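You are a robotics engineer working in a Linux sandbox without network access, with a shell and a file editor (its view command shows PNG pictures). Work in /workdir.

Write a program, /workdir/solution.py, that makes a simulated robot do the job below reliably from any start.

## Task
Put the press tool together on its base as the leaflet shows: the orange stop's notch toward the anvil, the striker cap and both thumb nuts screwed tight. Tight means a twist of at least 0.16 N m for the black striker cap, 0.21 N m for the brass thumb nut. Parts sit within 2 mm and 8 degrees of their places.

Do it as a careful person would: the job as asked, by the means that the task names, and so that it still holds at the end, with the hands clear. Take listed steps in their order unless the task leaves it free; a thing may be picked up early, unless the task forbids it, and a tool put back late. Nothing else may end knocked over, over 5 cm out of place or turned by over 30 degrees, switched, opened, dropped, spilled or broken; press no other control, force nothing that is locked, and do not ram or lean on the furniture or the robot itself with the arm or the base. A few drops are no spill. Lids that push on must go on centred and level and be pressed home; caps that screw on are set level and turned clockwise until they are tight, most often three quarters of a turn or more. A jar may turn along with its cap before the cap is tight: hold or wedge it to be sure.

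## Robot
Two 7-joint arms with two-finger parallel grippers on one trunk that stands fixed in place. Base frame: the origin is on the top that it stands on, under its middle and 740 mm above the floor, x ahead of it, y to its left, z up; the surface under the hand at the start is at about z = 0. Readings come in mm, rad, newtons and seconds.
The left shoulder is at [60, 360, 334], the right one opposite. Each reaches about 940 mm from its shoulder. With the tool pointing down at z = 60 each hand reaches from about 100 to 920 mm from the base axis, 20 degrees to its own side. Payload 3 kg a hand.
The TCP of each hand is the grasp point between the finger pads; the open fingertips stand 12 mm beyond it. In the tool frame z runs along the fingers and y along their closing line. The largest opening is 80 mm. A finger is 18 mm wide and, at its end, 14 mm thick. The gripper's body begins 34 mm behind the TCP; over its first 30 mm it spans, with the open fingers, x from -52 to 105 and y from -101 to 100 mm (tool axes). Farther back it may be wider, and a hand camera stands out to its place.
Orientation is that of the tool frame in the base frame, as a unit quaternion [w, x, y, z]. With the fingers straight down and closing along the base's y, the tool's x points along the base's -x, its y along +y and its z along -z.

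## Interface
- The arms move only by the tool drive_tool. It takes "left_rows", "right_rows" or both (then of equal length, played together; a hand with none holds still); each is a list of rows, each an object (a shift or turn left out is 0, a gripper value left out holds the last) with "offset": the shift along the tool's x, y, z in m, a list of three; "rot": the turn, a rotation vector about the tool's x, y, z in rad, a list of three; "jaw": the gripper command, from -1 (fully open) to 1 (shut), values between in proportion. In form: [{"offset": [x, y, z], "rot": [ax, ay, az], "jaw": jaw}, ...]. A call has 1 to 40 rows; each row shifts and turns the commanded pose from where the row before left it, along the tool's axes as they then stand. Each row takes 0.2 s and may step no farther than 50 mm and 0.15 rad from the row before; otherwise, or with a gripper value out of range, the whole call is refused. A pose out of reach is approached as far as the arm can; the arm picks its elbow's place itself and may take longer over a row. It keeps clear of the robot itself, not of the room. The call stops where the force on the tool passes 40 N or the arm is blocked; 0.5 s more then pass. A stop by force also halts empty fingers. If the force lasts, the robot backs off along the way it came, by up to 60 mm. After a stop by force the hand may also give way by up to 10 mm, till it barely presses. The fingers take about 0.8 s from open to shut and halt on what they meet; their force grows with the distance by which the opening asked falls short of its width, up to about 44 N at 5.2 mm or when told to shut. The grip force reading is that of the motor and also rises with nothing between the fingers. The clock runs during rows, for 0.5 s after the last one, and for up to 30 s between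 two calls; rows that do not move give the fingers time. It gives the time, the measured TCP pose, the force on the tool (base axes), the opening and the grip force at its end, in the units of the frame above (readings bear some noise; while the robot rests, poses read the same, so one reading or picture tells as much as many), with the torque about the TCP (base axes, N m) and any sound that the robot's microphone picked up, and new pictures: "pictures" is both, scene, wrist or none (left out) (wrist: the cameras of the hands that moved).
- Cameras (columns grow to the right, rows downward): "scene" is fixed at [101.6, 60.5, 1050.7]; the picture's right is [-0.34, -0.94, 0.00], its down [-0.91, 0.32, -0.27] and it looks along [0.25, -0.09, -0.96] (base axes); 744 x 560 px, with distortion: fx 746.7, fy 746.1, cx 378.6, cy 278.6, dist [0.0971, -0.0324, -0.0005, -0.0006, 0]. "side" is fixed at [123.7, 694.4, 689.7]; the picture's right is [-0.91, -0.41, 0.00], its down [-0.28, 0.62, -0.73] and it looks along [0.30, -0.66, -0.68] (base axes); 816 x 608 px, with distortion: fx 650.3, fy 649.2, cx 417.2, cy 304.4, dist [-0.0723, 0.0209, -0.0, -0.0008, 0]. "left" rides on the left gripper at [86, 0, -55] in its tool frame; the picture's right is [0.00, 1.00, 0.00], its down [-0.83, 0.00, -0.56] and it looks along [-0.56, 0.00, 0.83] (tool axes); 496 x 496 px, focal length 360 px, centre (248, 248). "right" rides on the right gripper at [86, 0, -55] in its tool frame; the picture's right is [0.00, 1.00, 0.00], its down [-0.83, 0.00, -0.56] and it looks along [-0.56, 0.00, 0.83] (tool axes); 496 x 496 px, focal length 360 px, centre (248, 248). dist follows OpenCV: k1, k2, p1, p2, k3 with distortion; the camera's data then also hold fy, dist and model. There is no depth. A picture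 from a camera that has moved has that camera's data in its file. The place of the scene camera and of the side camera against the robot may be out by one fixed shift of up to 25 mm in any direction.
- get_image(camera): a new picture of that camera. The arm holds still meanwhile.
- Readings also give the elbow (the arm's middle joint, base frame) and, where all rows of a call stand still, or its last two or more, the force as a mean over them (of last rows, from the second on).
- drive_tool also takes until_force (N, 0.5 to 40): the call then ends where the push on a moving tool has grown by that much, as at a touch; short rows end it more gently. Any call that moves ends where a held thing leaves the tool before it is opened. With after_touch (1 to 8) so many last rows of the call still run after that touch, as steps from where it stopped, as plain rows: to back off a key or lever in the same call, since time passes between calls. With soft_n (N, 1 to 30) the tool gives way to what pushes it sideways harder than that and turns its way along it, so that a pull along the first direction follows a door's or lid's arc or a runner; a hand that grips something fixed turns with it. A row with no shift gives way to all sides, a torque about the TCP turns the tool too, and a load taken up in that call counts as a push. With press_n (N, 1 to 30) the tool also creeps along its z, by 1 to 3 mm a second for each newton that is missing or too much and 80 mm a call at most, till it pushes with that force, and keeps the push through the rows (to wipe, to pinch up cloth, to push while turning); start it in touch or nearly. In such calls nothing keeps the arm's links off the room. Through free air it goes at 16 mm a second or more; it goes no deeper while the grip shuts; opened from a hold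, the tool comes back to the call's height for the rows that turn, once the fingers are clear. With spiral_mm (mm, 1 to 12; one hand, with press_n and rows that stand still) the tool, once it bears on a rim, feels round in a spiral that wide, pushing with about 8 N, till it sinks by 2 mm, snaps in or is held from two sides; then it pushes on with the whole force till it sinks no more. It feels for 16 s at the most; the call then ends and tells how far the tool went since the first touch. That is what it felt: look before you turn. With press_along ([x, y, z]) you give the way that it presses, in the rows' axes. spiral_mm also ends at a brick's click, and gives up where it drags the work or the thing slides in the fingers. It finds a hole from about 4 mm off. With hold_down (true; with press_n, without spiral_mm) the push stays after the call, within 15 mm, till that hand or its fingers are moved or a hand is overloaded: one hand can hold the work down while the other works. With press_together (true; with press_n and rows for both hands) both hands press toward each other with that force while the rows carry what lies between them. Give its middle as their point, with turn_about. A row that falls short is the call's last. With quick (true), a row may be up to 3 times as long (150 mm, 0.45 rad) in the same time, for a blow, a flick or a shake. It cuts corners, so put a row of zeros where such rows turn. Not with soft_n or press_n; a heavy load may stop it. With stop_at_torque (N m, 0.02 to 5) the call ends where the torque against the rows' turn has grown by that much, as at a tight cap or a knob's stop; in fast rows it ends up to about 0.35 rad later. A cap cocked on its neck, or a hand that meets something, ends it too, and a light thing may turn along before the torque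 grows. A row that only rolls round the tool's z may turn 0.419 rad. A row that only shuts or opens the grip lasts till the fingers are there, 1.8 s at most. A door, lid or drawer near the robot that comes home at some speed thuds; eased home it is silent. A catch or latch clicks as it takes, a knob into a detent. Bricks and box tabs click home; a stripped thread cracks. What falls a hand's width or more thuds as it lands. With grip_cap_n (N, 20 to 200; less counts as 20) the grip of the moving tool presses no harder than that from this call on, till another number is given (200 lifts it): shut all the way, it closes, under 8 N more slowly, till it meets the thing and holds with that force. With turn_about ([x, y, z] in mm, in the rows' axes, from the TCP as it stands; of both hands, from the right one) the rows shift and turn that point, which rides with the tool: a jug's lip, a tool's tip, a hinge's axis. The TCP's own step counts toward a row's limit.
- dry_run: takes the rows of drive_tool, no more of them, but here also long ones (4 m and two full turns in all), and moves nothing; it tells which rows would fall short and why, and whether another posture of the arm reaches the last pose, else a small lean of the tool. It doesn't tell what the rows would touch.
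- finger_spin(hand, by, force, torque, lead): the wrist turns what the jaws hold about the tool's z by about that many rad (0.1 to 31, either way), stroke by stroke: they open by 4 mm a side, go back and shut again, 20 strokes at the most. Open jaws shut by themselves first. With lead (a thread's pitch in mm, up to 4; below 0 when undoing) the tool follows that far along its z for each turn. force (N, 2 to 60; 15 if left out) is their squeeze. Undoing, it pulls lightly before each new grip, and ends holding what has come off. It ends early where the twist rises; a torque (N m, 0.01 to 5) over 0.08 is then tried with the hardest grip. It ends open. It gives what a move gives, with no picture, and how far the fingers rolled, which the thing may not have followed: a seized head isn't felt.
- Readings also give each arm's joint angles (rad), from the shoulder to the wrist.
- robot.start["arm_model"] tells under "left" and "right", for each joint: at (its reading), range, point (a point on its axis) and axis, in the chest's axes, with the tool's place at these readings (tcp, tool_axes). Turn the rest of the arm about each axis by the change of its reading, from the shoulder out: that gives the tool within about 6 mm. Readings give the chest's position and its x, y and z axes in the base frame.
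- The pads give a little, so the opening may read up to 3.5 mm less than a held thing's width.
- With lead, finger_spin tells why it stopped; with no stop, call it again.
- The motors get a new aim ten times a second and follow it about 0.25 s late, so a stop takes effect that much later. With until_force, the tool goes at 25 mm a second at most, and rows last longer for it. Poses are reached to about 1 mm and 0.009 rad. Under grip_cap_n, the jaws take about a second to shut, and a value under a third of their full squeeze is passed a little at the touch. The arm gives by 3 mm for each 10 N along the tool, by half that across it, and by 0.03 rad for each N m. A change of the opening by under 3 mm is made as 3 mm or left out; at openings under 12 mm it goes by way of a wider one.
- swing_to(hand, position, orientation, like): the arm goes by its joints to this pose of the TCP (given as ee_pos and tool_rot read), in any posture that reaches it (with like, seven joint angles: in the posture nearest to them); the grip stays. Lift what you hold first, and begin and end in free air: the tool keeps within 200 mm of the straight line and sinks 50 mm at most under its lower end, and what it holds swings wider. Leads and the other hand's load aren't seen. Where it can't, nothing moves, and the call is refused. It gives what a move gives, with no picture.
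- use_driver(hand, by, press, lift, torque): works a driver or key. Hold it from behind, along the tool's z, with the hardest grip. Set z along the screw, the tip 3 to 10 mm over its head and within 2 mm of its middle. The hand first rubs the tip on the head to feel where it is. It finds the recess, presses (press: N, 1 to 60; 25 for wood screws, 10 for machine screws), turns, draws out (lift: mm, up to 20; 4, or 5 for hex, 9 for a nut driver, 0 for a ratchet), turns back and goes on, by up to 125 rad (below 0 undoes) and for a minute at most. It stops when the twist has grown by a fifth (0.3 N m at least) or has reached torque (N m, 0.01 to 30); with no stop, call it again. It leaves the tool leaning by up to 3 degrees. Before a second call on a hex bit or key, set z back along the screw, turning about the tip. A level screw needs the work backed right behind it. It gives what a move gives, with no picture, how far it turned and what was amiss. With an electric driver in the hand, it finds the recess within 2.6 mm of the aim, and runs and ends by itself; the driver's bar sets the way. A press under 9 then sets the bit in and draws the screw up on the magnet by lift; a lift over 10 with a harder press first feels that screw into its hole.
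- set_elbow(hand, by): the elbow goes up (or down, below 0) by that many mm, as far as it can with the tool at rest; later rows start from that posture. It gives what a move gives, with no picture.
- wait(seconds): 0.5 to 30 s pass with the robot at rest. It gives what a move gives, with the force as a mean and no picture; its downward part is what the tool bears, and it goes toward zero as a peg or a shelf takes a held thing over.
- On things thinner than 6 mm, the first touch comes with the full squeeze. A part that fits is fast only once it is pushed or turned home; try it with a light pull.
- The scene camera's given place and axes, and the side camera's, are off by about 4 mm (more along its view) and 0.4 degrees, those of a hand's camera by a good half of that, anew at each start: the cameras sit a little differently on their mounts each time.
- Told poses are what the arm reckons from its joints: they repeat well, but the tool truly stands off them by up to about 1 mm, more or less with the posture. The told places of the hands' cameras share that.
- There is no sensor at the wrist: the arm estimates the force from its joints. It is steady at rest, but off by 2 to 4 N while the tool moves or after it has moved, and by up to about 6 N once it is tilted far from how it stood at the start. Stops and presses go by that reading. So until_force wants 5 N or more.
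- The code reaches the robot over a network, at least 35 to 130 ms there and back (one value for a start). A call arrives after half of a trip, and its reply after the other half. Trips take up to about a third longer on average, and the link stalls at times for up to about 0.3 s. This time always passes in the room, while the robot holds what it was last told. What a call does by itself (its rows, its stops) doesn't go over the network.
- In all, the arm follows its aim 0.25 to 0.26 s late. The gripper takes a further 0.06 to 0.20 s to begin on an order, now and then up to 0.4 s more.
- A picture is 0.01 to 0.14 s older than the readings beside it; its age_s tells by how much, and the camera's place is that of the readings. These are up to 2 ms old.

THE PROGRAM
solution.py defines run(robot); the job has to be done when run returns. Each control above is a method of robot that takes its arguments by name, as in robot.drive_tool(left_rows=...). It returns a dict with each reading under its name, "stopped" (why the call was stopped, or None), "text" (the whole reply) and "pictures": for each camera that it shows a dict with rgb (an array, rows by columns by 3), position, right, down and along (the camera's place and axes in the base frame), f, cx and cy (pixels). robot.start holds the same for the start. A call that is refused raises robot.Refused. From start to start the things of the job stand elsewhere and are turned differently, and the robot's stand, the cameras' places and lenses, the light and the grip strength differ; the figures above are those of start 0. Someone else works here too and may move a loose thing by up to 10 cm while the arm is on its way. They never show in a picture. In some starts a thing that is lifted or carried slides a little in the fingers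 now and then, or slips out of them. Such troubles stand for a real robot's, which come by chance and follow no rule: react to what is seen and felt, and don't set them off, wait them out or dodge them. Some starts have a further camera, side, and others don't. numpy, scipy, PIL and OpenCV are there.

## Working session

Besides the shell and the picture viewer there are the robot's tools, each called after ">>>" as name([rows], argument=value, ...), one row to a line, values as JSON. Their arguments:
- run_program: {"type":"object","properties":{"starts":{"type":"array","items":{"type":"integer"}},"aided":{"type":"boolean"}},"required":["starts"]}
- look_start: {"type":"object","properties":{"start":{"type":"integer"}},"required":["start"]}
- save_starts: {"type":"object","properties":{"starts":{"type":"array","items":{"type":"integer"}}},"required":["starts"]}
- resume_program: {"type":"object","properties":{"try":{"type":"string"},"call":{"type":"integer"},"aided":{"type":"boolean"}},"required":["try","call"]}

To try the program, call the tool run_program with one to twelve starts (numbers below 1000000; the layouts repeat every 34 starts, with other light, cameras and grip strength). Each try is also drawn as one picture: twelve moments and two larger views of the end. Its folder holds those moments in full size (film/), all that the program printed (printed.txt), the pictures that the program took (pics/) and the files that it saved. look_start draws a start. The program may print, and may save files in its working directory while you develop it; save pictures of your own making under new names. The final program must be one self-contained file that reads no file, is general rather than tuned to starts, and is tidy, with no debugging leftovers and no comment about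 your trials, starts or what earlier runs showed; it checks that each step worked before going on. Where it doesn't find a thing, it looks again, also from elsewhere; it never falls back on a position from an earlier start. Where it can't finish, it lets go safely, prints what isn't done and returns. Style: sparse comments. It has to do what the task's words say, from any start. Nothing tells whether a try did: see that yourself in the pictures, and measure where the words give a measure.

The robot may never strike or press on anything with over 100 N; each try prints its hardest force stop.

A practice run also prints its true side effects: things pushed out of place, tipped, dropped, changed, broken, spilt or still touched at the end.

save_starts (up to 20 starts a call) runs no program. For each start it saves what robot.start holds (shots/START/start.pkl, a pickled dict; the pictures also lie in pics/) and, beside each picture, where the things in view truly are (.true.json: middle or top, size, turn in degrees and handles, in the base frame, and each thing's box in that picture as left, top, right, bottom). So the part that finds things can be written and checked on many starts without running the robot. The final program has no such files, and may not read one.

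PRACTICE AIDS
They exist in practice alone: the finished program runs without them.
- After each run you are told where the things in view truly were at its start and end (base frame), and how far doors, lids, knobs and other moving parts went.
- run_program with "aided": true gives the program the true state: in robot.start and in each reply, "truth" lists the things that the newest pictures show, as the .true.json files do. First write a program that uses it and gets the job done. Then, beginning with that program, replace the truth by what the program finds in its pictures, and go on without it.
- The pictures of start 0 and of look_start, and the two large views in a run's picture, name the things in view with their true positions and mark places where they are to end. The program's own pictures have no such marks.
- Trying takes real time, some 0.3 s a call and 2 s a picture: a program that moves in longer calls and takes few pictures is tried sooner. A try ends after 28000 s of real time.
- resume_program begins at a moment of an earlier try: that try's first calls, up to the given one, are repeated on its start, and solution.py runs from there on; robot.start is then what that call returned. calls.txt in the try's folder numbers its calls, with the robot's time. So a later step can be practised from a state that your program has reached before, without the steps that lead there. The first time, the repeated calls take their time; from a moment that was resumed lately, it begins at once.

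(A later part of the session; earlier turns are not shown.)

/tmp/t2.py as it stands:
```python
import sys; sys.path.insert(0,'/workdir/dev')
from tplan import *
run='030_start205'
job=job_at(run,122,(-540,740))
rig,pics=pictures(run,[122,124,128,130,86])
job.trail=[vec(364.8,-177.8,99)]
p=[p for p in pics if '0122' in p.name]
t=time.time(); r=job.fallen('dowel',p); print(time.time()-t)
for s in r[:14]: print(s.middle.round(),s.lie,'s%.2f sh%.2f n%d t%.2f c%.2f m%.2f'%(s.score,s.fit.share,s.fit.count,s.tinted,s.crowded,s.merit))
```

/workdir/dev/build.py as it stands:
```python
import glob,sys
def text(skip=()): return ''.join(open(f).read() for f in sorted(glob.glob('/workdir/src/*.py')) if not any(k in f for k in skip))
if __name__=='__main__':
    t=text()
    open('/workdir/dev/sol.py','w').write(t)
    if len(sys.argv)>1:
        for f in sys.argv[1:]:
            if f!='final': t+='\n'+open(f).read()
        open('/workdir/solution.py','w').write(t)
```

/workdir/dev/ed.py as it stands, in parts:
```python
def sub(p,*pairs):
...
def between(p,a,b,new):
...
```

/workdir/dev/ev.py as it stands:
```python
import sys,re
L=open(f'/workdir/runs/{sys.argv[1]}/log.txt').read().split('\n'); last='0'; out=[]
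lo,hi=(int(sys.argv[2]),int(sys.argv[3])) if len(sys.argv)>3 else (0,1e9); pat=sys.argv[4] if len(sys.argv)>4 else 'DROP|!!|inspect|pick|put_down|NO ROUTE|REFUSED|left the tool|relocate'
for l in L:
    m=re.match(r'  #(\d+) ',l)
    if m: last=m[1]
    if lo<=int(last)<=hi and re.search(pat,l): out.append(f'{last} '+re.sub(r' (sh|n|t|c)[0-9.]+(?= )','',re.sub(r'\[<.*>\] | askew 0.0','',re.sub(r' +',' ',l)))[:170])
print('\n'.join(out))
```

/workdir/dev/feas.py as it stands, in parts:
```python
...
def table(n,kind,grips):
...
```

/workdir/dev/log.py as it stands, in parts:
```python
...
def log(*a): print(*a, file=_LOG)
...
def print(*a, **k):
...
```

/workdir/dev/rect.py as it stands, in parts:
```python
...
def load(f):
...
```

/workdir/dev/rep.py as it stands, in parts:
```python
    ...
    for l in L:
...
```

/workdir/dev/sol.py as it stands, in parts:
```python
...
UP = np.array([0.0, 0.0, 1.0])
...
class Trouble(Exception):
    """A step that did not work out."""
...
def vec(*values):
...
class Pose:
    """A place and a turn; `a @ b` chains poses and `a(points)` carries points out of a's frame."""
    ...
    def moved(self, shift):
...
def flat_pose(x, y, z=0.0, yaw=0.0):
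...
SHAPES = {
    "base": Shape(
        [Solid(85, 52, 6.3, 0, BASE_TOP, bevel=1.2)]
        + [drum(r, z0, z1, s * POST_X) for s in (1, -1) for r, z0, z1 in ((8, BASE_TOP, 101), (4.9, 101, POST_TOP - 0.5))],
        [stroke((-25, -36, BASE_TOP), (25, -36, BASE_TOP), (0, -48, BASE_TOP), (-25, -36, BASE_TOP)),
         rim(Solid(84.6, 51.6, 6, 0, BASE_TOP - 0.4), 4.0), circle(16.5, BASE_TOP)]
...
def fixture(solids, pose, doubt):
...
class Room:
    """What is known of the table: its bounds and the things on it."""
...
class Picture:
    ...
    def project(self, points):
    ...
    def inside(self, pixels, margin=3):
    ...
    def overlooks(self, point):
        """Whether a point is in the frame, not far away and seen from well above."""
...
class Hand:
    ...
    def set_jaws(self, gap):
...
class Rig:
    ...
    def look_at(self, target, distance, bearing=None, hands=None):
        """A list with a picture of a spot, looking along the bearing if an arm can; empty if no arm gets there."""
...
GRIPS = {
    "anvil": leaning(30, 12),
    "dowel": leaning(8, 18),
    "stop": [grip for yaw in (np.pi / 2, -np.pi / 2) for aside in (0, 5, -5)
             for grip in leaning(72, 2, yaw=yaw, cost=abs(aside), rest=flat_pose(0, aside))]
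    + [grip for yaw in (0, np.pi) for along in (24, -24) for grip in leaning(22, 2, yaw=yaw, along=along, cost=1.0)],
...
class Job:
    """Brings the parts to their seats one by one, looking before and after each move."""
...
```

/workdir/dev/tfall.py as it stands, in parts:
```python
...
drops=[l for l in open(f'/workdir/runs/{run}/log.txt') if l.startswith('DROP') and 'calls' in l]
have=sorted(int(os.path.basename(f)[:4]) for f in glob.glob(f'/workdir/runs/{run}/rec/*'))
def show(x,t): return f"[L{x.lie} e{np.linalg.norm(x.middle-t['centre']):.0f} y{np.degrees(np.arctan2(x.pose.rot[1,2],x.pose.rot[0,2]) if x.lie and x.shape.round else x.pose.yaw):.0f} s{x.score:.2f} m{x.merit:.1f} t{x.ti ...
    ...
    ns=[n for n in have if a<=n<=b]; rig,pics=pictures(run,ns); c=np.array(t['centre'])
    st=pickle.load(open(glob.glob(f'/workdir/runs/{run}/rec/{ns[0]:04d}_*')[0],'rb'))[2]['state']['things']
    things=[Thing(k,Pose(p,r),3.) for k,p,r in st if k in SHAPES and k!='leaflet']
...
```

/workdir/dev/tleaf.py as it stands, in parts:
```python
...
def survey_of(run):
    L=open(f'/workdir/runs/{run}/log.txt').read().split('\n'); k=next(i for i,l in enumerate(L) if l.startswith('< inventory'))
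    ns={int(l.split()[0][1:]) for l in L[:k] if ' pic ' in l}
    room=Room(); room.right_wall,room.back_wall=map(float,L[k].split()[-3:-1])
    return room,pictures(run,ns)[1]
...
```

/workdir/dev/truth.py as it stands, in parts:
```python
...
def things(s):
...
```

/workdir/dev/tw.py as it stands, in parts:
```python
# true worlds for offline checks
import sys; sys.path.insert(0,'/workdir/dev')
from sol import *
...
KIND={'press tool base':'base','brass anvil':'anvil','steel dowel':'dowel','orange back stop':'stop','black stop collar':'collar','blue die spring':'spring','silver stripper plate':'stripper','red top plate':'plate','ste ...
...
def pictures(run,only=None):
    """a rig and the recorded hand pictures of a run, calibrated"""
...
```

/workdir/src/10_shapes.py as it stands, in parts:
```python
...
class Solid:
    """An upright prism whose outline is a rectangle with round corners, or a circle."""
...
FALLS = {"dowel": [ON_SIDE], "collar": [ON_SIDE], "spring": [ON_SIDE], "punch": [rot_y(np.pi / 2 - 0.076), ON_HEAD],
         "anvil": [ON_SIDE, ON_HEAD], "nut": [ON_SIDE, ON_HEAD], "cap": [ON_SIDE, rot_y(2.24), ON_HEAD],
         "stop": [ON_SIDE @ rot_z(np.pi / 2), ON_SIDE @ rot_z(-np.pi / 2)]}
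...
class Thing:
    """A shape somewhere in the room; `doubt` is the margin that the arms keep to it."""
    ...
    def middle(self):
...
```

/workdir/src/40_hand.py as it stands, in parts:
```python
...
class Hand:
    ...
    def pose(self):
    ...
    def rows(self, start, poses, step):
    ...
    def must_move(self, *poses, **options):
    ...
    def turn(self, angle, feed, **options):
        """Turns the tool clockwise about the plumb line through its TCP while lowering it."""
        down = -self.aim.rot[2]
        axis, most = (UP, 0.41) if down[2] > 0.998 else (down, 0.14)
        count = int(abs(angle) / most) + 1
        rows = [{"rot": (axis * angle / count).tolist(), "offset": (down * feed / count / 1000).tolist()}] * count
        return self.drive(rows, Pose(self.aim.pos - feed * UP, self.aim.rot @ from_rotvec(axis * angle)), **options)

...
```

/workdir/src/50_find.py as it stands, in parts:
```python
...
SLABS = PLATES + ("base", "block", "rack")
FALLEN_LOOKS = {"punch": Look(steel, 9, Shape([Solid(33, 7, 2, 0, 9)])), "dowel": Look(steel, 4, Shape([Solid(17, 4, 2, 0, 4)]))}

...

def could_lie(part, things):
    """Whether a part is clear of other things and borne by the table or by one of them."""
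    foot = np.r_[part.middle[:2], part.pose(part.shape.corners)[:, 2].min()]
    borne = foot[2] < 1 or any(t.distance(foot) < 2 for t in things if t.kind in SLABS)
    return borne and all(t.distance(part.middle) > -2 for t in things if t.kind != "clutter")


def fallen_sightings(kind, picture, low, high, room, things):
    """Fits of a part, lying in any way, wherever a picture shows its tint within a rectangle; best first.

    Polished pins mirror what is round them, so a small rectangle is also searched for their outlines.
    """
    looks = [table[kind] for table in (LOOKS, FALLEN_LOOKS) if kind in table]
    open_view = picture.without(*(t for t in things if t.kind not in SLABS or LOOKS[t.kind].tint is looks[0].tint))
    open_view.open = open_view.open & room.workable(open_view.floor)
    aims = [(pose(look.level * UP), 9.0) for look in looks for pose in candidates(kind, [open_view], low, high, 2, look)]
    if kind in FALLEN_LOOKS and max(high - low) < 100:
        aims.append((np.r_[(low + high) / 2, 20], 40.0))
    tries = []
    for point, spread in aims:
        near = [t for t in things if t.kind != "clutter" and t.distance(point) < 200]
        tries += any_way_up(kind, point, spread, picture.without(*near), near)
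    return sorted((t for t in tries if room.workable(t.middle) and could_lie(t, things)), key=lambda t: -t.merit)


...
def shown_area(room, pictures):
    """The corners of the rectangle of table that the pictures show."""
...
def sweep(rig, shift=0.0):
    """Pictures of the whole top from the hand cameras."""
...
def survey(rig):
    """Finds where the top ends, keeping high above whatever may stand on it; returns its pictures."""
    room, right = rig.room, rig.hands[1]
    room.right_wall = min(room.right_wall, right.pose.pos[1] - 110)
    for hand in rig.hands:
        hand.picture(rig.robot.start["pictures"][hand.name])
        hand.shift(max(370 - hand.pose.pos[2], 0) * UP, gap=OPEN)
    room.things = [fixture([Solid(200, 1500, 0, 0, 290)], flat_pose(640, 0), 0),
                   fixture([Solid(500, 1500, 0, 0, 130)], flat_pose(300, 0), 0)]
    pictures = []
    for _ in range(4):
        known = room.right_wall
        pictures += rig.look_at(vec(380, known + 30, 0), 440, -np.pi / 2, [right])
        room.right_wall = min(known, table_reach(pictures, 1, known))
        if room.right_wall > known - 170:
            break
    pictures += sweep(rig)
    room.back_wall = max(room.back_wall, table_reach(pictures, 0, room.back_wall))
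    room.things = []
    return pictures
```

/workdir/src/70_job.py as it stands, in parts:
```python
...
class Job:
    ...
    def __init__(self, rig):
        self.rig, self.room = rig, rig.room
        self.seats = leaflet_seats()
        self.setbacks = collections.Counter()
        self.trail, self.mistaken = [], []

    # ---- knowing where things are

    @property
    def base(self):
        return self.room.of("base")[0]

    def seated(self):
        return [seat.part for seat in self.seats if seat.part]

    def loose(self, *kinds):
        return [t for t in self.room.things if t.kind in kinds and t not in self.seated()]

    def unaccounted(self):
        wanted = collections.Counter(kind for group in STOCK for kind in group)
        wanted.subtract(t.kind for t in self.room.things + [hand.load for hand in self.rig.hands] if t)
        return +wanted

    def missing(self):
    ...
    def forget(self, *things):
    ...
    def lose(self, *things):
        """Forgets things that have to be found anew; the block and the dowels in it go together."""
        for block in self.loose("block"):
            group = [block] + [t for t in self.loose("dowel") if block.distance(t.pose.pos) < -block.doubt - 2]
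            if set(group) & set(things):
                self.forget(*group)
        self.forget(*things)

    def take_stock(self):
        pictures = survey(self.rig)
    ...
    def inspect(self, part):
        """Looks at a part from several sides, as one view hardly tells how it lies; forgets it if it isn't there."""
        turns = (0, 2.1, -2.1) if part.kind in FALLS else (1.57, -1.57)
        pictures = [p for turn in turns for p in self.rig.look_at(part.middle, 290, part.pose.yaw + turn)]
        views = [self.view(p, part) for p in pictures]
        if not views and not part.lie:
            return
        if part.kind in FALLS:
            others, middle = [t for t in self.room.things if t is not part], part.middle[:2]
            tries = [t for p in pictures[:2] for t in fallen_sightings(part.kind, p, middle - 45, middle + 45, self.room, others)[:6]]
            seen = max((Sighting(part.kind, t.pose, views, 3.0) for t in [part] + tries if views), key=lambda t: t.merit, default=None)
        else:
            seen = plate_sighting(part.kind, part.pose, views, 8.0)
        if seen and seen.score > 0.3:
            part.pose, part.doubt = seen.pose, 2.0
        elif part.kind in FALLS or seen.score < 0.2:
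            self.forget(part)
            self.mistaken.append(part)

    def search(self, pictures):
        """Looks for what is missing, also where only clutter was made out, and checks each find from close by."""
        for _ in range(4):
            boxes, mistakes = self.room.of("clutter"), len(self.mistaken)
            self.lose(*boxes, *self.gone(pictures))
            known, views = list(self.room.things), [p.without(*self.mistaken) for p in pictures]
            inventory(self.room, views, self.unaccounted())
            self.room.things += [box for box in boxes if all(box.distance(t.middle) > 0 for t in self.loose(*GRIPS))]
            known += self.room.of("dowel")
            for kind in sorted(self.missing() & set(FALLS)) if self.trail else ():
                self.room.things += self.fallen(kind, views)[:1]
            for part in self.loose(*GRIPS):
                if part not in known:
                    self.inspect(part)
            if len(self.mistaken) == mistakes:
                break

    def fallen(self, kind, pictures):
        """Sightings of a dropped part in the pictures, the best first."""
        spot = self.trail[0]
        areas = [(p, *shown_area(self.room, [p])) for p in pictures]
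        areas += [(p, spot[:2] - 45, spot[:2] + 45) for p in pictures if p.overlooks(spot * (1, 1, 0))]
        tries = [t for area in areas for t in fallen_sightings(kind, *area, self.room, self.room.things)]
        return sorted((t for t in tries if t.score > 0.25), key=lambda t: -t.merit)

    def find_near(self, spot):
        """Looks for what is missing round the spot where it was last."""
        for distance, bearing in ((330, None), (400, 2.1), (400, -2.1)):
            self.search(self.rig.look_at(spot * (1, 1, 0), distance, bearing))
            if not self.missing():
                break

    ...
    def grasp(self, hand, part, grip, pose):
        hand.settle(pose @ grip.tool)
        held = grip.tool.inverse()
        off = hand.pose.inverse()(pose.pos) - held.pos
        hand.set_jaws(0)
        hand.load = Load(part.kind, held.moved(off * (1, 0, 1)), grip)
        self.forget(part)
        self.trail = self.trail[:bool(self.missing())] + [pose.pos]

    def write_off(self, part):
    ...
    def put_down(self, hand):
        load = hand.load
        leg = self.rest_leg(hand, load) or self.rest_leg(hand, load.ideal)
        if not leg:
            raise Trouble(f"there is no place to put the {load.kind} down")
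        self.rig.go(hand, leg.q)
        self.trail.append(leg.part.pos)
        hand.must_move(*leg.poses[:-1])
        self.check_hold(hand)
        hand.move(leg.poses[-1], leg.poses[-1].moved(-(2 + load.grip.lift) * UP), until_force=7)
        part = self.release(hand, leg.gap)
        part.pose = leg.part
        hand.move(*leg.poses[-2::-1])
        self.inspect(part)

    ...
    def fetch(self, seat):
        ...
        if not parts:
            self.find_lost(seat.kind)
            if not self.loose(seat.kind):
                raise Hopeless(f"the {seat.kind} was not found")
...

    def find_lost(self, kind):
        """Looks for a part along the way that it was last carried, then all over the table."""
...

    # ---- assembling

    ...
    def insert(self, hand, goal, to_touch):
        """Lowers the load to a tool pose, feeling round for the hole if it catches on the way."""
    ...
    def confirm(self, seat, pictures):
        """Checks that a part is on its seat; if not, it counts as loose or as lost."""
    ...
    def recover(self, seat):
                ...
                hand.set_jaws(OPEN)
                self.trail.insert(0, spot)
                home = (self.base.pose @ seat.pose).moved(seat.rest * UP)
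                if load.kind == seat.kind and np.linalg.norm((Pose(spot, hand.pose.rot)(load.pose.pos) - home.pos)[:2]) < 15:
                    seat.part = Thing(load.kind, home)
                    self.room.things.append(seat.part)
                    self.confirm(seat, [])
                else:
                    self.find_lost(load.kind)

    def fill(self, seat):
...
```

```bash
cd /workdir; awk '/#574 /,/#612 /' runs/030_start215/log.txt | cut -c1-190
```

```text
  #574 t862.7 drive r [ 341.3 -495.2  133. ] F [-1.5 -3.3  0. ] Tz 0.01 gap 40.2 0.0   
  #575 t863.7 drive r [ 341.4 -495.3  133. ] F [-1.2 -3.4  0. ] Tz 0.04 gap 29.1 26.2   
  #576 t866.1 drive r [ 341.2 -495.6  132.7] F [ 1.  -0.8 -0.4] Tz 0.04 gap 29.1 26.1 {'stop_at_torque': 0.3}  
  #577 t867.0 drive r [ 341.2 -495.5  132.6] F [-0.3 -1.7 -0.1] Tz 0.08 gap 40.2 0.1   
  #578 t869.5 drive r [ 341.  -495.5  132.7] F [-1.6 -2.8  0.3] Tz -0.03 gap 40.2 0.0   
  #579 t870.5 drive r [ 340.9 -495.4  132.7] F [-1.9 -2.4  0.5] Tz -0.04 gap 31.2 25.7   
  #580 t872.9 drive r [ 341.  -495.2  132.5] F [ 2.1 -1.  -0.1] Tz 0.08 gap 31.2 25.4 {'stop_at_torque': 0.3}  
  #581 t873.9 drive r [ 341.  -495.2  133.5] F [-0.8 -1.7 -0.2] Tz 0.08 gap 40.2 0.1   
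  #582 t876.2 drive r [ 341.  -495.   132.9] F [-1.5 -2.2  0. ] Tz 0.0 gap 40.2 0.1   
  #583 t877.2 drive r [ 341.2 -495.3  132.9] F [-1.4 -4.3  0.4] Tz 0.01 gap 29.1 26.4   
  #584 t879.6 drive r [ 341.1 -495.4  132.6] F [ 1.5  0.6 -1.6] Tz 0.03 gap 29.1 26.0 {'stop_at_torque': 0.3}  
  #585 t880.6 drive r [ 341.  -495.4  132.6] F [-0.7 -0.6 -1.8] Tz 0.07 gap 40.2 0.1   
  #586 t883.0 drive r [ 340.5 -495.3  133.1] F [-1.9 -2.3  0.2] Tz 0.06 gap 40.2 0.0   
  #587 t884.1 drive r [ 340.5 -495.4  133.1] F [-1.9 -2.7  0.1] Tz 0.07 gap 31.2 26.3   
  #588 t886.5 drive r [ 340.6 -494.8  132.8] F [-0.3 -1.  -0.5] Tz 0.03 gap 31.2 26.5 {'stop_at_torque': 0.3}  
  #589 t887.5 drive r [ 340.6 -494.8  132.7] F [-0.9 -1.4 -0.7] Tz 0.03 gap 40.2 0.2   
  #590 t889.9 drive r [ 340.9 -494.8  132.9] F [-2.5 -2.5  0.5] Tz 0.04 gap 40.2 0.1   
  #591 t890.8 drive r [ 341.3 -495.3  132.7] F [-0.5 -5.  -0.1] Tz 0.03 gap 29.1 26.4   
  #592 t893.2 drive r [ 341.1 -495.5  132.4] F [ 1.6 -1.8  0. ] Tz -0.03 gap 29.1 26.5 {'stop_at_torque': 0.3}  
  #593 t894.2 drive r [ 341.1 -495.4  133.2] F [-0.8 -2.2 -0.4] Tz -0.02 gap 40.2 0.1   
  #594 t896.6 drive r [ 340.9 -495.1  133.2] F [-1.1 -2.6 -0.6] Tz 0.1 gap 40.2 0.1   
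  #595 t897.5 drive r [ 341.  -495.3  133.1] F [-0.4 -3.9  0.1] Tz 0.13 gap 31.2 26.0   
  #596 t899.9 drive r [ 341.  -495.2  132.8] F [-0.7 -0.6 -0.3] Tz -0.02 gap 31.2 26.2 {'stop_at_torque': 0.3}  
  #597 t901.1 drive r [ 341.  -495.2  132.8] F [-1.  -0.4 -0.7] Tz 0.02 gap 40.2 0.1   
  #598 t903.6 drive r [ 341.3 -495.2  132.9] F [-1.6 -2.6  0.9] Tz 0.01 gap 40.2 0.2   
  #599 t904.7 drive r [ 341.3 -495.2  132.9] F [-1.4 -2.6  1.2] Tz 0.02 gap 29.1 26.6   
  #600 t907.1 drive r [ 341.2 -495.5  132.6] F [ 1.1 -1.1 -1. ] Tz 0.05 gap 29.1 26.1 {'stop_at_torque': 0.3}  
  #601 t908.1 drive r [ 341.1 -495.5  132.5] F [-0.1 -1.4 -1. ] Tz 0.05 gap 40.2 0.1   
  #602 t910.5 drive r [ 341.2 -495.3  132.5] F [-1.9 -2.6 -0.6] Tz 0.1 gap 40.2 0.0   
  #603 t911.6 drive r [ 341.2 -495.3  132.6] F [-1.7 -2.6 -0.5] Tz 0.12 gap 31.2 25.9   
  #604 t914.0 drive r [ 341.  -495.4  132.3] F [ 1.1 -1.7 -1.5] Tz -0.05 gap 31.2 25.9 {'stop_at_torque': 0.3}  
  #605 t915.4 drive r [ 341.2 -495.3  133.5] F [-1.4 -1.2 -1.5] Tz -0.02 gap 40.2 0.1   
  #606 t917.8 drive r [ 340.5 -495.2  133.3] F [-1.3 -2.7 -0.3] Tz 0.06 gap 40.2 0.0   
  #607 t918.9 drive r [ 341.1 -495.4  133.6] F [-0.3 -3.3 -0.3] Tz 0.06 gap 28.8 25.5   
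  #608 t921.3 drive r [ 340.9 -495.4  133.3] F [-0.3 -2.2 -0.9] Tz 0.08 gap 28.8 25.7 {'stop_at_torque': 0.3}  
  #609 t922.3 drive r [ 340.9 -495.4  133.2] F [-0.9 -2.2 -1.1] Tz 0.08 gap 39.9 0.0   
  #610 t924.7 drive r [ 340.7 -495.2  133.2] F [-0.9 -2.5  0.6] Tz 0.07 gap 39.9 0.1   
  #611 t925.6 drive r [ 340.7 -495.4  133.1] F [-0.7 -4.6  0.9] Tz 0.1 gap 31.2 26.5   
  #612 t928.0 drive r [ 340.8 -494.9  132.8] F [ 0.5 -0.2 -0.9] Tz -0.04 gap 31.2 26.4 {'stop_at_torque': 0.3}  
```

```bash
cd /workdir; python3 - <<'E'
import sys; sys.path.insert(0,'dev')
from ed import sub, between
sub('src/40_hand.py',
('''        rows = [{"rot": (axis * angle / count).tolist(), "offset": (down * feed / count / 1000).tolist()}] * count
''','''        rows = [{"rot": (axis * angle / count).tolist()} for _ in range(count)]
        rows[count // 2]["offset"] = (down * feed / 1000).tolist()
'''))
sub('src/50_find.py',
('''    room.things = []
    return pictures''','''    unsurveyed = fixture([Solid(150, 300, 0, 0, 290)], flat_pose(630, 950), 0)
    room.things = [unsurveyed]
    return pictures'''),
('''def could_lie(part, things):
    """Whether a part is clear of other things and borne by the table or by one of them."""
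    foot = np.r_[part.middle[:2], part.pose(part.shape.corners)[:, 2].min()]
    borne = foot[2] < 1 or any(t.distance(foot) < 2 for t in things if t.kind in SLABS)
    return borne and all(t.distance(part.middle) > -2 for t in things if t.kind != "clutter")
''','''def could_lie(seen, things):
    """Whether a sighted part is clear of other things and borne by the table or by one of them.

    A pin on the table must have bare table all round it, or it may be the edge of anything pale.
    """
    if seen.foot[2] < 1:
        borne = seen.kind not in PINS or seen.crowded < 0.15
    else:
        borne = any(t.distance(seen.foot) < 2 for t in things if t.kind in SLABS)
    return borne and all(t.distance(seen.middle) > -2 for t in things if t.kind != "clutter")
'''),
('''FALLEN_LOOKS = {''','''PINS = ("punch", "dowel")
FALLEN_LOOKS = {'''),
('''    if kind in FALLEN_LOOKS and max''','''    if kind in PINS and max'''),
)
sub('src/10_shapes.py',
('''    @property
    def lie(self):''','''    @property
    def foot(self):
        """The point under its middle that is as low as it reaches."""
        return np.r_[self.middle[:2], self.pose(self.shape.corners)[:, 2].min()]

    @property
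    def lie(self):'''))
sub('src/70_job.py',
('''        self.trail, self.mistaken = [], []''','''        self.lost_at, self.mistaken = {}, []'''),
('''                self.forget(*group)
        self.forget(*things)
''','''                self.forget(*group)
        self.forget(*things)
        self.lost_at.update({t.kind: t.middle for t in things if t.kind in FALLS and not t.lie})
'''),
('''        if seen and seen.score > 0.3:
            part.pose''','''        if seen and seen.score > 0.3 and (part.kind not in PINS or seen.fit.share > 0.43):
            part.pose'''),
('''            for kind in sorted(self.missing() & set(FALLS)) if self.trail else ():''','''            for kind in sorted(self.missing() & set(FALLS) & set(self.lost_at)):'''),
('''        self.trail = self.trail[:bool(self.missing())] + [pose.pos]
''',''),
('''        self.trail.append(leg.part.pos)
        hand.must_move(*leg.poses[:-1])''','''        self.lost_at[load.kind] = leg.part.pos
        hand.must_move(*leg.poses[:-1])'''),
('''        self.trail.append(leg.part.pos)
        drop =''','''        drop ='''),
('''                self.forget(part)
                self.find_lost(seat.kind)
''','''                self.forget(part)
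                self.find_lost(seat.kind, part.middle)
'''),
('''            self.find_lost(seat.kind)
            if not self.loose(seat.kind):''','''            self.find_lost(seat.kind, self.lost_at.get(seat.kind, self.base.middle))
            if not self.loose(seat.kind):'''),
('''                self.trail.insert(0, spot)
                home = (self.base.pose @ seat.pose).moved(seat.rest * UP)
                if load.kind == seat.kind and np.linalg.norm((Pose(spot, hand.pose.rot)(load.pose.pos) - home.pos)[:2]) < 15:
                    seat.part = Thing(load.kind, home)
                    self.room.things.append(seat.part)
                    self.confirm(seat, [])
                else:
                    self.find_lost(load.kind)
''','''                self.follow_slip(load.kind, Pose(spot, hand.pose.rot)(load.middle), seat)

    def follow_slip(self, kind, spot, seat):
        """Looks for a part that slipped at a spot. Over its seat it may have gone in, but the anvil can jam aslant."""
        home = (self.base.pose @ seat.pose).moved(seat.rest * UP)
        if kind != seat.kind or np.linalg.norm((spot - home.pos)[:2]) > 15:
            return self.find_lost(kind, spot)
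        seat.part = Thing(kind, home)
        self.room.things.append(seat.part)
        self.confirm(seat, [])
        if kind == "anvil":
            seat.part = None
'''),
)
between('src/70_job.py','    def fallen(self, kind','    def find_near','''    def fallen(self, kind, pictures):
        """Sightings of a dropped part, the likeliest first; it can lie on another thing only where it fell."""
        spot = self.lost_at[kind] * (1, 1, 0)
        areas = [(p, *shown_area(self.room, [p])) for p in pictures]
        areas += [(p, spot[:2] - 45, spot[:2] + 45) for p in pictures if p.overlooks(spot)]
        tries = [t for area in areas for t in fallen_sightings(kind, *area, self.room, self.room.things) if t.score > 0.25]
        away = {t: np.linalg.norm(t.foot - spot) / 140 for t in tries}
        return sorted((t for t in tries if t.foot[2] < 1 or away[t] < 1), key=lambda t: -t.merit / np.hypot(1, away[t]))

''')
between('src/70_job.py','    def find_lost(self, kind','    # ---- assembling','''    def find_lost(self, kind, spot):
        """Looks for a part round the spot where it was lost, then all over the table."""
        self.lost_at[kind], self.mistaken = spot, []
        for distance, bearing in ((400, None), (400, 2.1), (400, -2.1), (300, 0.0)):
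            if kind in self.missing():
                self.search(self.rig.look_at(spot * (1, 1, 0), distance, bearing))
        for shift in (0, 110):
            if kind in self.missing():
                self.search(sweep(self.rig, shift))

''')
E
grep -n "trail" src/*.py dev/*.py; cat dev/drop.py; python3 dev/build.py dev/log.py; sed -i 's/job.trail=\[vec(364.8,-177.8,99)\]/job.lost_at["dowel"]=vec(364.8,-177.8,99)/' /tmp/t2.py; python3 /tmp/t2.py | head -8
```

```text
dev/sol.py:1744:        self.trail, self.mistaken = [], []
dev/sol.py:1831:            for kind in sorted(self.missing() & set(FALLS)) if self.trail else ():
dev/sol.py:1841:        spot = self.trail[0]
dev/sol.py:1994:        self.trail = self.trail[:bool(self.missing())] + [pose.pos]
dev/sol.py:2015:        self.trail.append(leg.part.pos)
dev/sol.py:2062:        for k, spot in enumerate(self.trail[:1] + self.trail[:3]):
dev/sol.py:2078:        self.trail.append(leg.part.pos)
dev/sol.py:2219:                self.trail.insert(0, spot)
_deliver = Job.deliver
_DROPPED = collections.Counter()
def _deliver2(job, hand, seat):
    rig = job.rig; load = hand.load
    rng = np.random.default_rng(int(abs(hand.pose.pos[0]) * 10))
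    if not _DROPPED[seat] and load.kind not in ('plate', 'stripper') and load.kind == seat.kind and not load.grip.lie:
        _DROPPED[seat] += 1
        leg = next(filter(None, (plan_rest(rig, hand, load, s) for s in itertools.islice(free_spots(job.room, 60, vec(380, 0, 0)), 4))), None)
        if leg:
            rig.go(hand, leg.q)
            low = leg.poses[-1]; tilt = 0 if load.kind == 'dowel' else 1.25 if load.kind in ('nut', 'cap', 'stop', 'anvil') else 0.9
            for sign, dz in itertools.product((1, -1), (45, 60, 80)):
                goal = Pose(low.pos + dz * UP, low.rot @ rot_y(sign * tilt - np.arcsin(low.rot[2, 0])))
                ok = best_leg(rig.planner(hand), hand, [Leg(0, [goal], OPEN)])
                if ok and rig.swing(hand, ok.q): break
            hand.set_jaws(OPEN); hand.set_jaws(0); log('DROP', load.kind, hand.pose.pos)
            raise Trouble('dropped on purpose')
    return _deliver(job, hand, seat)
Job.deliver = _deliver2
10.189104557037354
[ 360. -219.   24.] 1 s0.50 sh0.78 n86 t0.60 c0.40 m3.66
[ 360. -219.   24.] 1 s0.49 sh0.78 n86 t0.60 c0.40 m3.62
[ 360. -219.   24.] 1 s0.49 sh0.78 n86 t0.59 c0.40 m3.61
[ 360. -219.   24.] 1 s0.48 sh0.75 n88 t0.60 c0.40 m3.48
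[ 360. -219.   24.] 1 s0.47 sh0.75 n88 t0.59 c0.40 m3.44
[ 360. -219.   24.] 1 s0.47 sh0.75 n88 t0.59 c0.40 m3.43
[ 358. -219.   24.] 1 s0.36 sh0.55 n90 t0.61 c0.40 m2.30
```

```bash
cd /workdir; grep -h "inspect <dowel\|inspect <punch" runs/02[3-9]*/log.txt | python3 -c "
import sys,re
for l in sys.stdin:
    m=re.search(r'inspect <(\w+) \[(.*?)\] tilt (\d+) s([\d.]+) sh([\d.]+) n(\d+) t([\d.]+) c([\d.]+) (?:err \[(.*?)\] true tilt (\d+))?',l)
    if m and m[9] and int(m[3])>45:
        e=max(abs(float(x)) for x in m[9].split())
        if e<12: print(m[1],m[2],'tilt',m[3],'s',m[4],'sh',m[5],'n',m[6],'t',m[7],'c',m[8],round(e), l.split()[-2])
"; cat > /tmp/t4.py <<'E'
import sys,time,ast; sys.path.insert(0,'/workdir/dev')
from tw import *
import sol
ROOM=Room(); ROOM.right_wall=-640; ROOM.back_wall=745
for run in ('023_start75','023_start83'):
  drops=[l for l in open(f'/workdir/runs/{run}/log.txt') if l.startswith('DROP') and 'calls' in l]
  have=sorted(int(os.path.basename(f)[:4]) for f in glob.glob(f'/workdir/runs/{run}/rec/*'))
  for l in drops:
    t=ast.literal_eval(l[l.index('{'):l.rindex('}')+1]); a,b=map(int,l.split('calls')[1].split()); kind=KIND[t['name']]
    if kind not in PINS: continue
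    ns=[n for n in have if a<=n<=b]; rig,pics=pictures(run,ns); c=np.array(t['centre'])
    st=pickle.load(open(glob.glob(f'/workdir/runs/{run}/rec/{ns[0]:04d}_*')[0],'rb'))[2]['state']['things']
    things=[Thing(k,Pose(p,r),3.) for k,p,r in st if k in SHAPES and k!='leaflet']
    things=[x for x in things if x.kind not in GRIPS or x.pose.tilt>.02 or any(KIND.get(o['name'])==x.kind and np.linalg.norm(x.middle-o['centre'])<12 for p in pics for o in p.raw) or not any(p.inside(p.project(x.middle)) for p in pics)]
    far=fallen_sightings(kind,pics[0],c[:2]-130,c[:2]+130,ROOM,things)
    print(run,kind,c,[(round(np.linalg.norm(x.middle-c)),round(x.score,2),round(x.crowded,2)) for x in far[:2]],flush=True)
E
timeout 500 python3 /tmp/t4.py
```

```text
punch 266.1 -18.5   8.4 tilt 86 s 0.69 sh 0.69 n 148 t 0.55 c 0.01 1 kept
punch 265.6 -20.3   8.4 tilt 86 s 0.52 sh 0.55 n 154 t 0.56 c 0.12 1 kept
dowel 207.8   7.5   3.9 tilt 90 s 0.75 sh 0.75 n 84 t 0.60 c 0.00 0 kept
dowel 225.2   1.1   3.9 tilt 90 s 0.57 sh 0.83 n 92 t 0.37 c 0.03 2 kept
dowel 479.4 223.8   3.9 tilt 90 s 0.81 sh 0.85 n 77 t 0.48 c 0.00 1 kept
dowel 475.1 241.4   3.9 tilt 90 s 0.92 sh 0.92 n 78 t 0.56 c 0.00 1 kept
dowel  312.5 -438.6    3.9 tilt 90 s 0.90 sh 0.90 n 83 t 0.60 c 0.00 0 kept
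dowel  299.9 -429.1    3.9 tilt 90 s 0.86 sh 0.86 n 86 t 0.56 c 0.00 2 kept
punch 365.1 -62.9   8.4 tilt 86 s 0.80 sh 0.81 n 180 t 0.53 c 0.04 1 kept
023_start75 dowel [437. 221.   4.] [(2, np.float64(0.7), np.float64(0.0)), (2, np.float64(0.67), np.float64(0.0))]
023_start75 dowel [ 318. -221.    4.] [(4, np.float64(0.5), np.float64(0.01)), (1, np.float64(0.41), np.float64(0.0))]
023_start75 punch [ 449. -111.   34.] [(29, np.float64(0.2), np.float64(0.02)), (42, np.float64(0.09), np.float64(0.09))]
023_start75 punch [171. 531.   9.] [(154, np.float64(0.17), np.float64(0.14)), (152, np.float64(0.0), np.float64(0.14))]
023_start83 punch [286. -83.  34.] [(146, np.float64(0.0), np.float64(0.11)), (100, np.float64(0.0), np.float64(0.07))]
023_start83 dowel [ 367. -254.    4.] [(2, np.float64(0.62), np.float64(0.0)), (2, np.float64(0.62), np.float64(0.0))]
023_start83 dowel [367. -57.   4.] [(1, np.float64(0.43), np.float64(0.03)), (1, np.float64(0.43), np.float64(0.03))]
023_start83 punch [524.  56.   9.] [(2, np.float64(0.67), np.float64(0.0)), (2, np.float64(0.66), np.float64(0.0))]
```

>>> run_program(starts=[205,215,239,249], aided=true)

```text
start 205: the program ran to its end; ended at 879 s after 636 calls; force stops 0; side effects: none; picture: runs/031_start205/film.png
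truly, at the start (base frame, mm): press tool base middle [187.0, 117.0, 61.0], turned -39.0 degrees; brass anvil middle [281.0, -141.0, 11.0], turned -52.0 degrees; steel dowel middle [372.0, -169.0, 23.0], turned -106.0 degrees; steel dowel middle [361.0, -208.0, 23.0], turned -106.0 degrees; orange back stop middle [300.0, -19.0, 6.0], turned 11.0 degrees; black stop collar middle [160.0, -219.0, 13.0], turned -56.0 degrees; blue die spring middle [212.0, -149.0, 16.0], turned -93.0 degrees; black stop collar middle [173.0, -35.0, 13.0], turned -113.0 degrees; blue die spring middle [252.0, -213.0, 16.0], turned 132.0 degrees; silver stripper plate middle [358.0, 346.0, 18.0], turned -94.0 degrees; red top plate middle [463.0, 404.0, 20.0], turned -87.0 degrees; steel punch middle [395.0, -61.0, 34.0], turned -45.0 degrees; black striker cap middle [275.0, -352.0, 16.0], turned 29.0 degrees; brass thumb nut middle [449.0, -294.0, 8.0], turned -152.0 degrees; brass thumb nut middle [444.0, -204.0, 8.0], turned 34.0 degrees; press tool leaflet middle [590.0, -47.0, 133.0], turned -88.0 degrees
truly, at the end (base frame, mm): press tool base middle [186.0, 116.0, 61.0], turned -39.0 degrees; brass anvil middle [186.0, 116.0, 25.0], turned 88.0 degrees; steel dowel middle [191.0, 159.0, 31.0], turned -85.0 degrees; steel dowel middle [228.0, 128.0, 31.0], turned -39.0 degrees; orange back stop middle [208.0, 142.0, 30.0], turned -39.0 degrees; black stop collar middle [233.0, 78.0, 37.0], turned 167.0 degrees; blue die spring middle [140.0, 154.0, 74.0], turned 102.0 degrees; black stop collar middle [140.0, 154.0, 37.0], turned -77.0 degrees; blue die spring middle [233.0, 78.0, 74.0], turned 163.0 degrees; silver stripper plate middle [186.0, 116.0, 54.0], turned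 -39.0 degrees; red top plate middle [186.0, 116.0, 100.0], turned -40.0 degrees; steel punch middle [186.0, 116.0, 85.0], turned -9.0 degrees; black striker cap middle [186.0, 116.0, 120.0], turned -25.0 degrees; brass thumb nut middle [233.0, 78.0, 112.0], turned -129.0 degrees; brass thumb nut middle [140.0, 154.0, 112.0], turned 70.0 degrees
The press tool is together.

start 215: the program ran to its end; ended at 1078 s after 752 calls; force stops 1, the hardest at 45 N; side effects: none; picture: runs/031_start215/film.png
truly, at the start (base frame, mm): press tool base middle [339.0, -436.0, 61.0], turned -88.0 degrees; brass anvil middle [240.0, -387.0, 11.0], turned -79.0 degrees; steel dowel middle [339.0, -677.0, 23.0], turned -86.0 degrees; steel dowel middle [342.0, -717.0, 23.0], turned -86.0 degrees; orange back stop middle [233.0, -49.0, 6.0], turned 17.0 degrees; black stop collar middle [431.0, -712.0, 13.0], turned 174.0 degrees; blue die spring middle [125.0, -760.0, 16.0], turned 179.0 degrees; black stop collar middle [103.0, -584.0, 13.0], turned -117.0 degrees; blue die spring middle [390.0, -290.0, 16.0], turned -150.0 degrees; silver stripper plate middle [240.0, -186.0, 18.0], turned -95.0 degrees; red top plate middle [413.0, -176.0, 23.0], turned -168.0 degrees; steel punch middle [302.0, -593.0, 34.0], turned 72.0 degrees; black striker cap middle [118.0, -668.0, 16.0], turned -78.0 degrees; brass thumb nut middle [209.0, -476.0, 8.0], turned 132.0 degrees; brass thumb nut middle [187.0, -875.0, 8.0], turned 166.0 degrees; yellow flat plunger middle [368.0, 37.0, 21.0], turned -90.0 degrees
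truly, at the end (base frame, mm): press tool base middle [338.0, -436.0, 61.0], turned -88.0 degrees; brass anvil middle [338.0, -435.0, 25.0], turned -96.0 degrees; steel dowel middle [373.0, -411.0, 31.0], turned -55.0 degrees; steel dowel middle [375.0, -459.0, 31.0], turned -43.0 degrees; orange back stop middle [371.0, -435.0, 30.0], turned -88.0 degrees; black stop collar middle [340.0, -496.0, 37.0], turned -173.0 degrees; blue die spring middle [340.0, -496.0, 74.0], turned -128.0 degrees; black stop collar middle [336.0, -376.0, 37.0], turned -67.0 degrees; blue die spring middle [336.0, -375.0, 74.0], turned -172.0 degrees; silver stripper plate middle [338.0, -436.0, 54.0], turned -88.0 degrees; red top plate middle [338.0, -435.0, 100.0], turned 92.0 degrees; steel punch middle [338.0, -435.0, 85.0], turned 104.0 degrees; black striker cap middle [338.0, -435.0, 120.0], turned -16.0 degrees; brass thumb nut middle [336.0, -376.0, 112.0], turned -125.0 degrees; brass thumb nut middle [340.0, -496.0, 112.0], turned 171.0 degrees
The press tool is together.

start 239: the program ran to its end; ended at 1028 s after 848 calls; force stops 0; side effects: none; picture: runs/031_start239/film.png
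truly, at the start (base frame, mm): press tool base middle [187.0, 117.0, 61.0], turned -39.0 degrees; brass anvil middle [281.0, -141.0, 11.0], turned -52.0 degrees; steel dowel middle [372.0, -169.0, 23.0], turned -106.0 degrees; steel dowel middle [361.0, -208.0, 23.0], turned -106.0 degrees; orange back stop middle [300.0, -19.0, 6.0], turned 11.0 degrees; black stop collar middle [160.0, -219.0, 13.0], turned -56.0 degrees; blue die spring middle [212.0, -149.0, 16.0], turned -93.0 degrees; black stop collar middle [173.0, -35.0, 13.0], turned -113.0 degrees; blue die spring middle [252.0, -213.0, 16.0], turned 132.0 degrees; silver stripper plate middle [358.0, 346.0, 18.0], turned -94.0 degrees; red top plate middle [463.0, 404.0, 20.0], turned -87.0 degrees; steel punch middle [395.0, -61.0, 34.0], turned -45.0 degrees; black striker cap middle [275.0, -352.0, 16.0], turned 29.0 degrees; brass thumb nut middle [449.0, -294.0, 8.0], turned -152.0 degrees; brass thumb nut middle [444.0, -204.0, 8.0], turned 34.0 degrees; press tool leaflet middle [590.0, -47.0, 133.0], turned -88.0 degrees
truly, at the end (base frame, mm): press tool base middle [186.0, 113.0, 61.0], turned -41.0 degrees; brass anvil middle [186.0, 113.0, 25.0], turned 85.0 degrees; steel dowel middle [192.0, 156.0, 31.0], turned -86.0 degrees; steel dowel middle [228.0, 124.0, 31.0], turned -41.0 degrees; orange back stop middle [208.0, 139.0, 30.0], turned -42.0 degrees; black stop collar middle [231.0, 74.0, 37.0], turned 159.0 degrees; blue die spring middle [140.0, 153.0, 74.0], turned 101.0 degrees; black stop collar middle [141.0, 153.0, 37.0], turned -79.0 degrees; blue die spring middle [231.0, 74.0, 74.0], turned 161.0 degrees; silver stripper plate middle [186.0, 114.0, 54.0], turned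 -41.0 degrees; red top plate middle [186.0, 113.0, 100.0], turned -42.0 degrees; steel punch middle [186.0, 113.0, 85.0], turned -10.0 degrees; black striker cap middle [186.0, 113.0, 120.0], turned -27.0 degrees; brass thumb nut middle [231.0, 74.0, 112.0], turned -138.0 degrees; brass thumb nut middle [141.0, 153.0, 112.0], turned 70.0 degrees
The press tool is together.

start 249: the program ran to its end; ended at 1031 s after 674 calls; force stops 0; side effects: none; picture: runs/031_start249/film.png
truly, at the start (base frame, mm): press tool base middle [339.0, -436.0, 61.0], turned -88.0 degrees; brass anvil middle [240.0, -387.0, 11.0], turned -79.0 degrees; steel dowel middle [339.0, -677.0, 23.0], turned -86.0 degrees; steel dowel middle [342.0, -717.0, 23.0], turned -86.0 degrees; orange back stop middle [233.0, -49.0, 6.0], turned 17.0 degrees; black stop collar middle [431.0, -712.0, 13.0], turned 174.0 degrees; blue die spring middle [125.0, -760.0, 16.0], turned 179.0 degrees; black stop collar middle [103.0, -584.0, 13.0], turned -117.0 degrees; blue die spring middle [390.0, -290.0, 16.0], turned -150.0 degrees; silver stripper plate middle [240.0, -186.0, 18.0], turned -95.0 degrees; red top plate middle [413.0, -176.0, 23.0], turned -168.0 degrees; steel punch middle [302.0, -593.0, 34.0], turned 72.0 degrees; black striker cap middle [118.0, -668.0, 16.0], turned -78.0 degrees; brass thumb nut middle [209.0, -476.0, 8.0], turned 132.0 degrees; brass thumb nut middle [187.0, -875.0, 8.0], turned 166.0 degrees; yellow flat plunger middle [368.0, 37.0, 21.0], turned -90.0 degrees
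truly, at the end (base frame, mm): press tool base middle [338.0, -436.0, 61.0], turned -88.0 degrees; brass anvil middle [339.0, -436.0, 25.0], turned -92.0 degrees; steel dowel middle [373.0, -410.0, 31.0], turned -55.0 degrees; steel dowel middle [375.0, -458.0, 31.0], turned -28.0 degrees; orange back stop middle [372.0, -434.0, 30.0], turned -88.0 degrees; black stop collar middle [340.0, -496.0, 37.0], turned -155.0 degrees; blue die spring middle [340.0, -496.0, 74.0], turned -111.0 degrees; black stop collar middle [336.0, -376.0, 37.0], turned -66.0 degrees; blue die spring middle [336.0, -375.0, 74.0], turned -162.0 degrees; silver stripper plate middle [338.0, -436.0, 54.0], turned -88.0 degrees; red top plate middle [338.0, -435.0, 100.0], turned -88.0 degrees; steel punch middle [338.0, -435.0, 85.0], turned 105.0 degrees; black striker cap middle [338.0, -435.0, 120.0], turned -16.0 degrees; brass thumb nut middle [336.0, -376.0, 112.0], turned -126.0 degrees; brass thumb nut middle [340.0, -496.0, 112.0], turned 180.0 degrees
The press tool is together.
```

```bash
cd /workdir; python3 dev/rep.py 031 110; python3 dev/ev.py 031_start205 76 135 | cut -c1-190 | head -40; grep -n "passed its limit" runs/031_start215/log.txt | cut -c1-200; grep "twist_borne" runs/031_start215/log.txt runs/031_start239/log.txt | awk '{printf "%s ", $4}'
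```

```text
== 205 (L1) t=879.4 calls=636: refused x17 | #636 The press tool is together.
== 215 (L11) t=1078.0 calls=752: #752 The press tool is together.
== 239 (L1) t=1028.2 calls=848: refused x17 | #848 The press tool is together.
== 249 (L11) t=1031.0 calls=674: find_near | #674 The press tool is together.
77  #77 REFUSED swing_to it found no way there; nothing moved [186.5 115.1 118. ] [0.05, 0.28, 1.21, 2.61, 2.57, -0.5, 0.3]
88 < direct_pick -> [leg(right 1.6 gap 30) grip(8 0.0 lie 0) leg(right 1.6 gap 16)] 0.8s
88 > pick <dowel [ 371. -167.9 23. ] tilt 0 s0.62 err [-1. 1.1 0. ] true tilt 0> leg(right 1.6 gap 30) grip(8 0.0 lie 0) leg(right 1.6 gap 16)
111 < direct_pick -> [leg(right 2.2 gap 30) grip(8 0.0 lie 0) leg(right 1.3 gap 16)] 0.8s
111 > pick <dowel [ 359.9 -206.1 23. ] tilt 0 s0.62 err [-1.1 1.9 0. ] true tilt 0> leg(right 2.2 gap 30) grip(8 0.0 lie 0) leg(right 1.3 gap 16)
131 < direct_pick -> [leg(right 0.4 gap 80.0) grip(72 0.0 lie 0) leg(right 1.3 gap 80)] 0.1s
131 > pick <stop [299.4 -18.8 6. ] tilt 0 s0.68 err [-0.6 0.2 0. ] true tilt 0> leg(right 0.4 gap 80.0) grip(72 0.0 lie 0) leg(right 1.3 gap 80)
259:  #158 t257.9 drive r [ 340.9 -494.3   88.3] F [-2.1 -3.6  1.7] Tz 0.15 gap 25.2 25.8 {'press_n': 12, 'spiral_mm': 3} the force on the tool passed its limit at 45 N (the readings 
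0.00 0.48 0.64 0.00 0.00 0.00 0.00 0.55 0.41 0.00 0.00 0.42 0.00 0.00 0.00 0.00 0.00 0.00 0.00 0.00 0.36 
```

```bash
cd /workdir; awk '/#152 /,/#163 /' runs/031_start215/log.txt | cut -c1-190; cat > dev/drop3.py <<'E'
_ins = Job.insert
_DROPPED = collections.Counter()
def _ins2(job, hand, goal, to_touch):
    seat = next(s for s in job.seats if not s.done)
    if _DROPPED[seat] < (2 if seat.kind == 'anvil' else 1):
        _DROPPED[seat] += 1
        rng = np.random.default_rng(int(abs(hand.pose.pos[0]) * 10))
        a = rng.uniform(0, 6.3); r = rng.uniform(1, 3.5)
        hand.shift(vec(r * np.cos(a), r * np.sin(a), rng.uniform(0, 14)))
        hand.set_jaws(min(hand.load.width + 12, 80)); hand.shift(25 * UP); hand.set_jaws(0); log('DROP', seat.kind, hand.pose.pos, r)
        hand.shift(-0.1 * UP)
        raise Trouble('dropped on purpose')
    return _ins(job, hand, goal, to_touch)
Job.insert = _ins2
E
python3 dev/build.py dev/log.py dev/drop3.py
```

```text
  #152 t249.0 swing r [ 388.9 -624.3  160.8] F [-0.3 -1.  -1.4] Tz -0.03 gap 25.5 25.4   
  #153 t250.4 swing r [ 341.1 -494.7  166.1] F [ 0.1 -1.6 -1.7] Tz 0.11 gap 25.5 25.9   
  #154 pic right
< HELD collar true-grasp [ 1.4  0.7 -0.9] tilt 0 seen-true [-1.8 -0.8  0.7] tilt 0 sh 0.65
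< find_load -> None 0.0s
< find_base -> True <base [ 339.4 -435.3   60.8] tilt 0 s0.88 sh0.88 n399 t0.75 c0.08 err [ 0.4  0.7 -0.2] true tilt 0> 0.1s
  #155 t251.7 drive r [ 342.  -495.6  152.2] F [-0.4 -0.7 -1.4] Tz 0.06 gap 25.5 26.5   
  #156 pic right
< HELD collar true-grasp [ 1.6  0.7 -0.8] tilt 0 seen-true [-1.4 -0.8  0.3] tilt 0 sh 0.67
< find_load -> None 0.0s
  #157 t254.5 drive r [ 341.  -495.   110.7] F [-1.1  0.2 -1.6] Tz 0.12 gap 25.2 25.7 {'until_force': 10} the force on the tool changed by as much as was asked; the c 
  #158 t257.9 drive r [ 340.9 -494.3   88.3] F [-2.1 -3.6  1.7] Tz 0.15 gap 25.2 25.8 {'press_n': 12, 'spiral_mm': 3} the force on the tool passed its limit at 45 N (the readings 
< insert -> True 0.0s
  #159 t258.9 drive r [ 340.9 -494.2   88.3] F [ 0.3 -1.3 -1.2] Tz 0.15 gap 34.2 0.1   
  #160 t261.0 drive r [ 342.4 -495.2  164.4] F [ 0.1 -1.2 -1.4] Tz 0.11 gap 34.2 0.1   
  #161 pic right
< find_base -> True <base [ 339.6 -435.7   60.8] tilt 0 s0.89 sh0.89 n383 t0.74 c0.08 err [ 0.6  0.3 -0.2] true tilt 0> 0.1s
< height_over_seat -> -0.52 <collar [ 341.7 -495.6   36.5] tilt 0 s0.64 sh0.99 n31 t0.98 c0.40 err [ 0.7  0.4 -0.5] true tilt 0> <collar [ 341.6 -495.5   36.3] tilt 0 s0.56 sh1.00 n27 t0.98 
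< measure -> -0.52 0.2s
< direct_pick -> [leg(left 1.1 gap 58) grip(36 1.8 askew 0.0 lie 0) leg(left 2.9 gap 44)] 2.2s
> pick <stripper [ 240.7 -186.3   18. ] tilt 0 s0.54 sh0.54 n446 t0.91 c0.17 err [ 0.7 -0.3  0. ] true tilt 0> leg(left 1.1 gap 58) grip(36 1.8 askew 0.0 lie 0) leg(left 2.9 gap 44)
  #162 t264.8 drive l [528.8 360.6 625.5] F [2.  0.4 0.6] Tz 0.02 gap 57.9 0.1   
  #163 t270.1 swing r [ 528.6 -359.7  626. ] F [ 1.2 -0.8 -0.8] Tz 0.01 gap 34.2 0.0   
```

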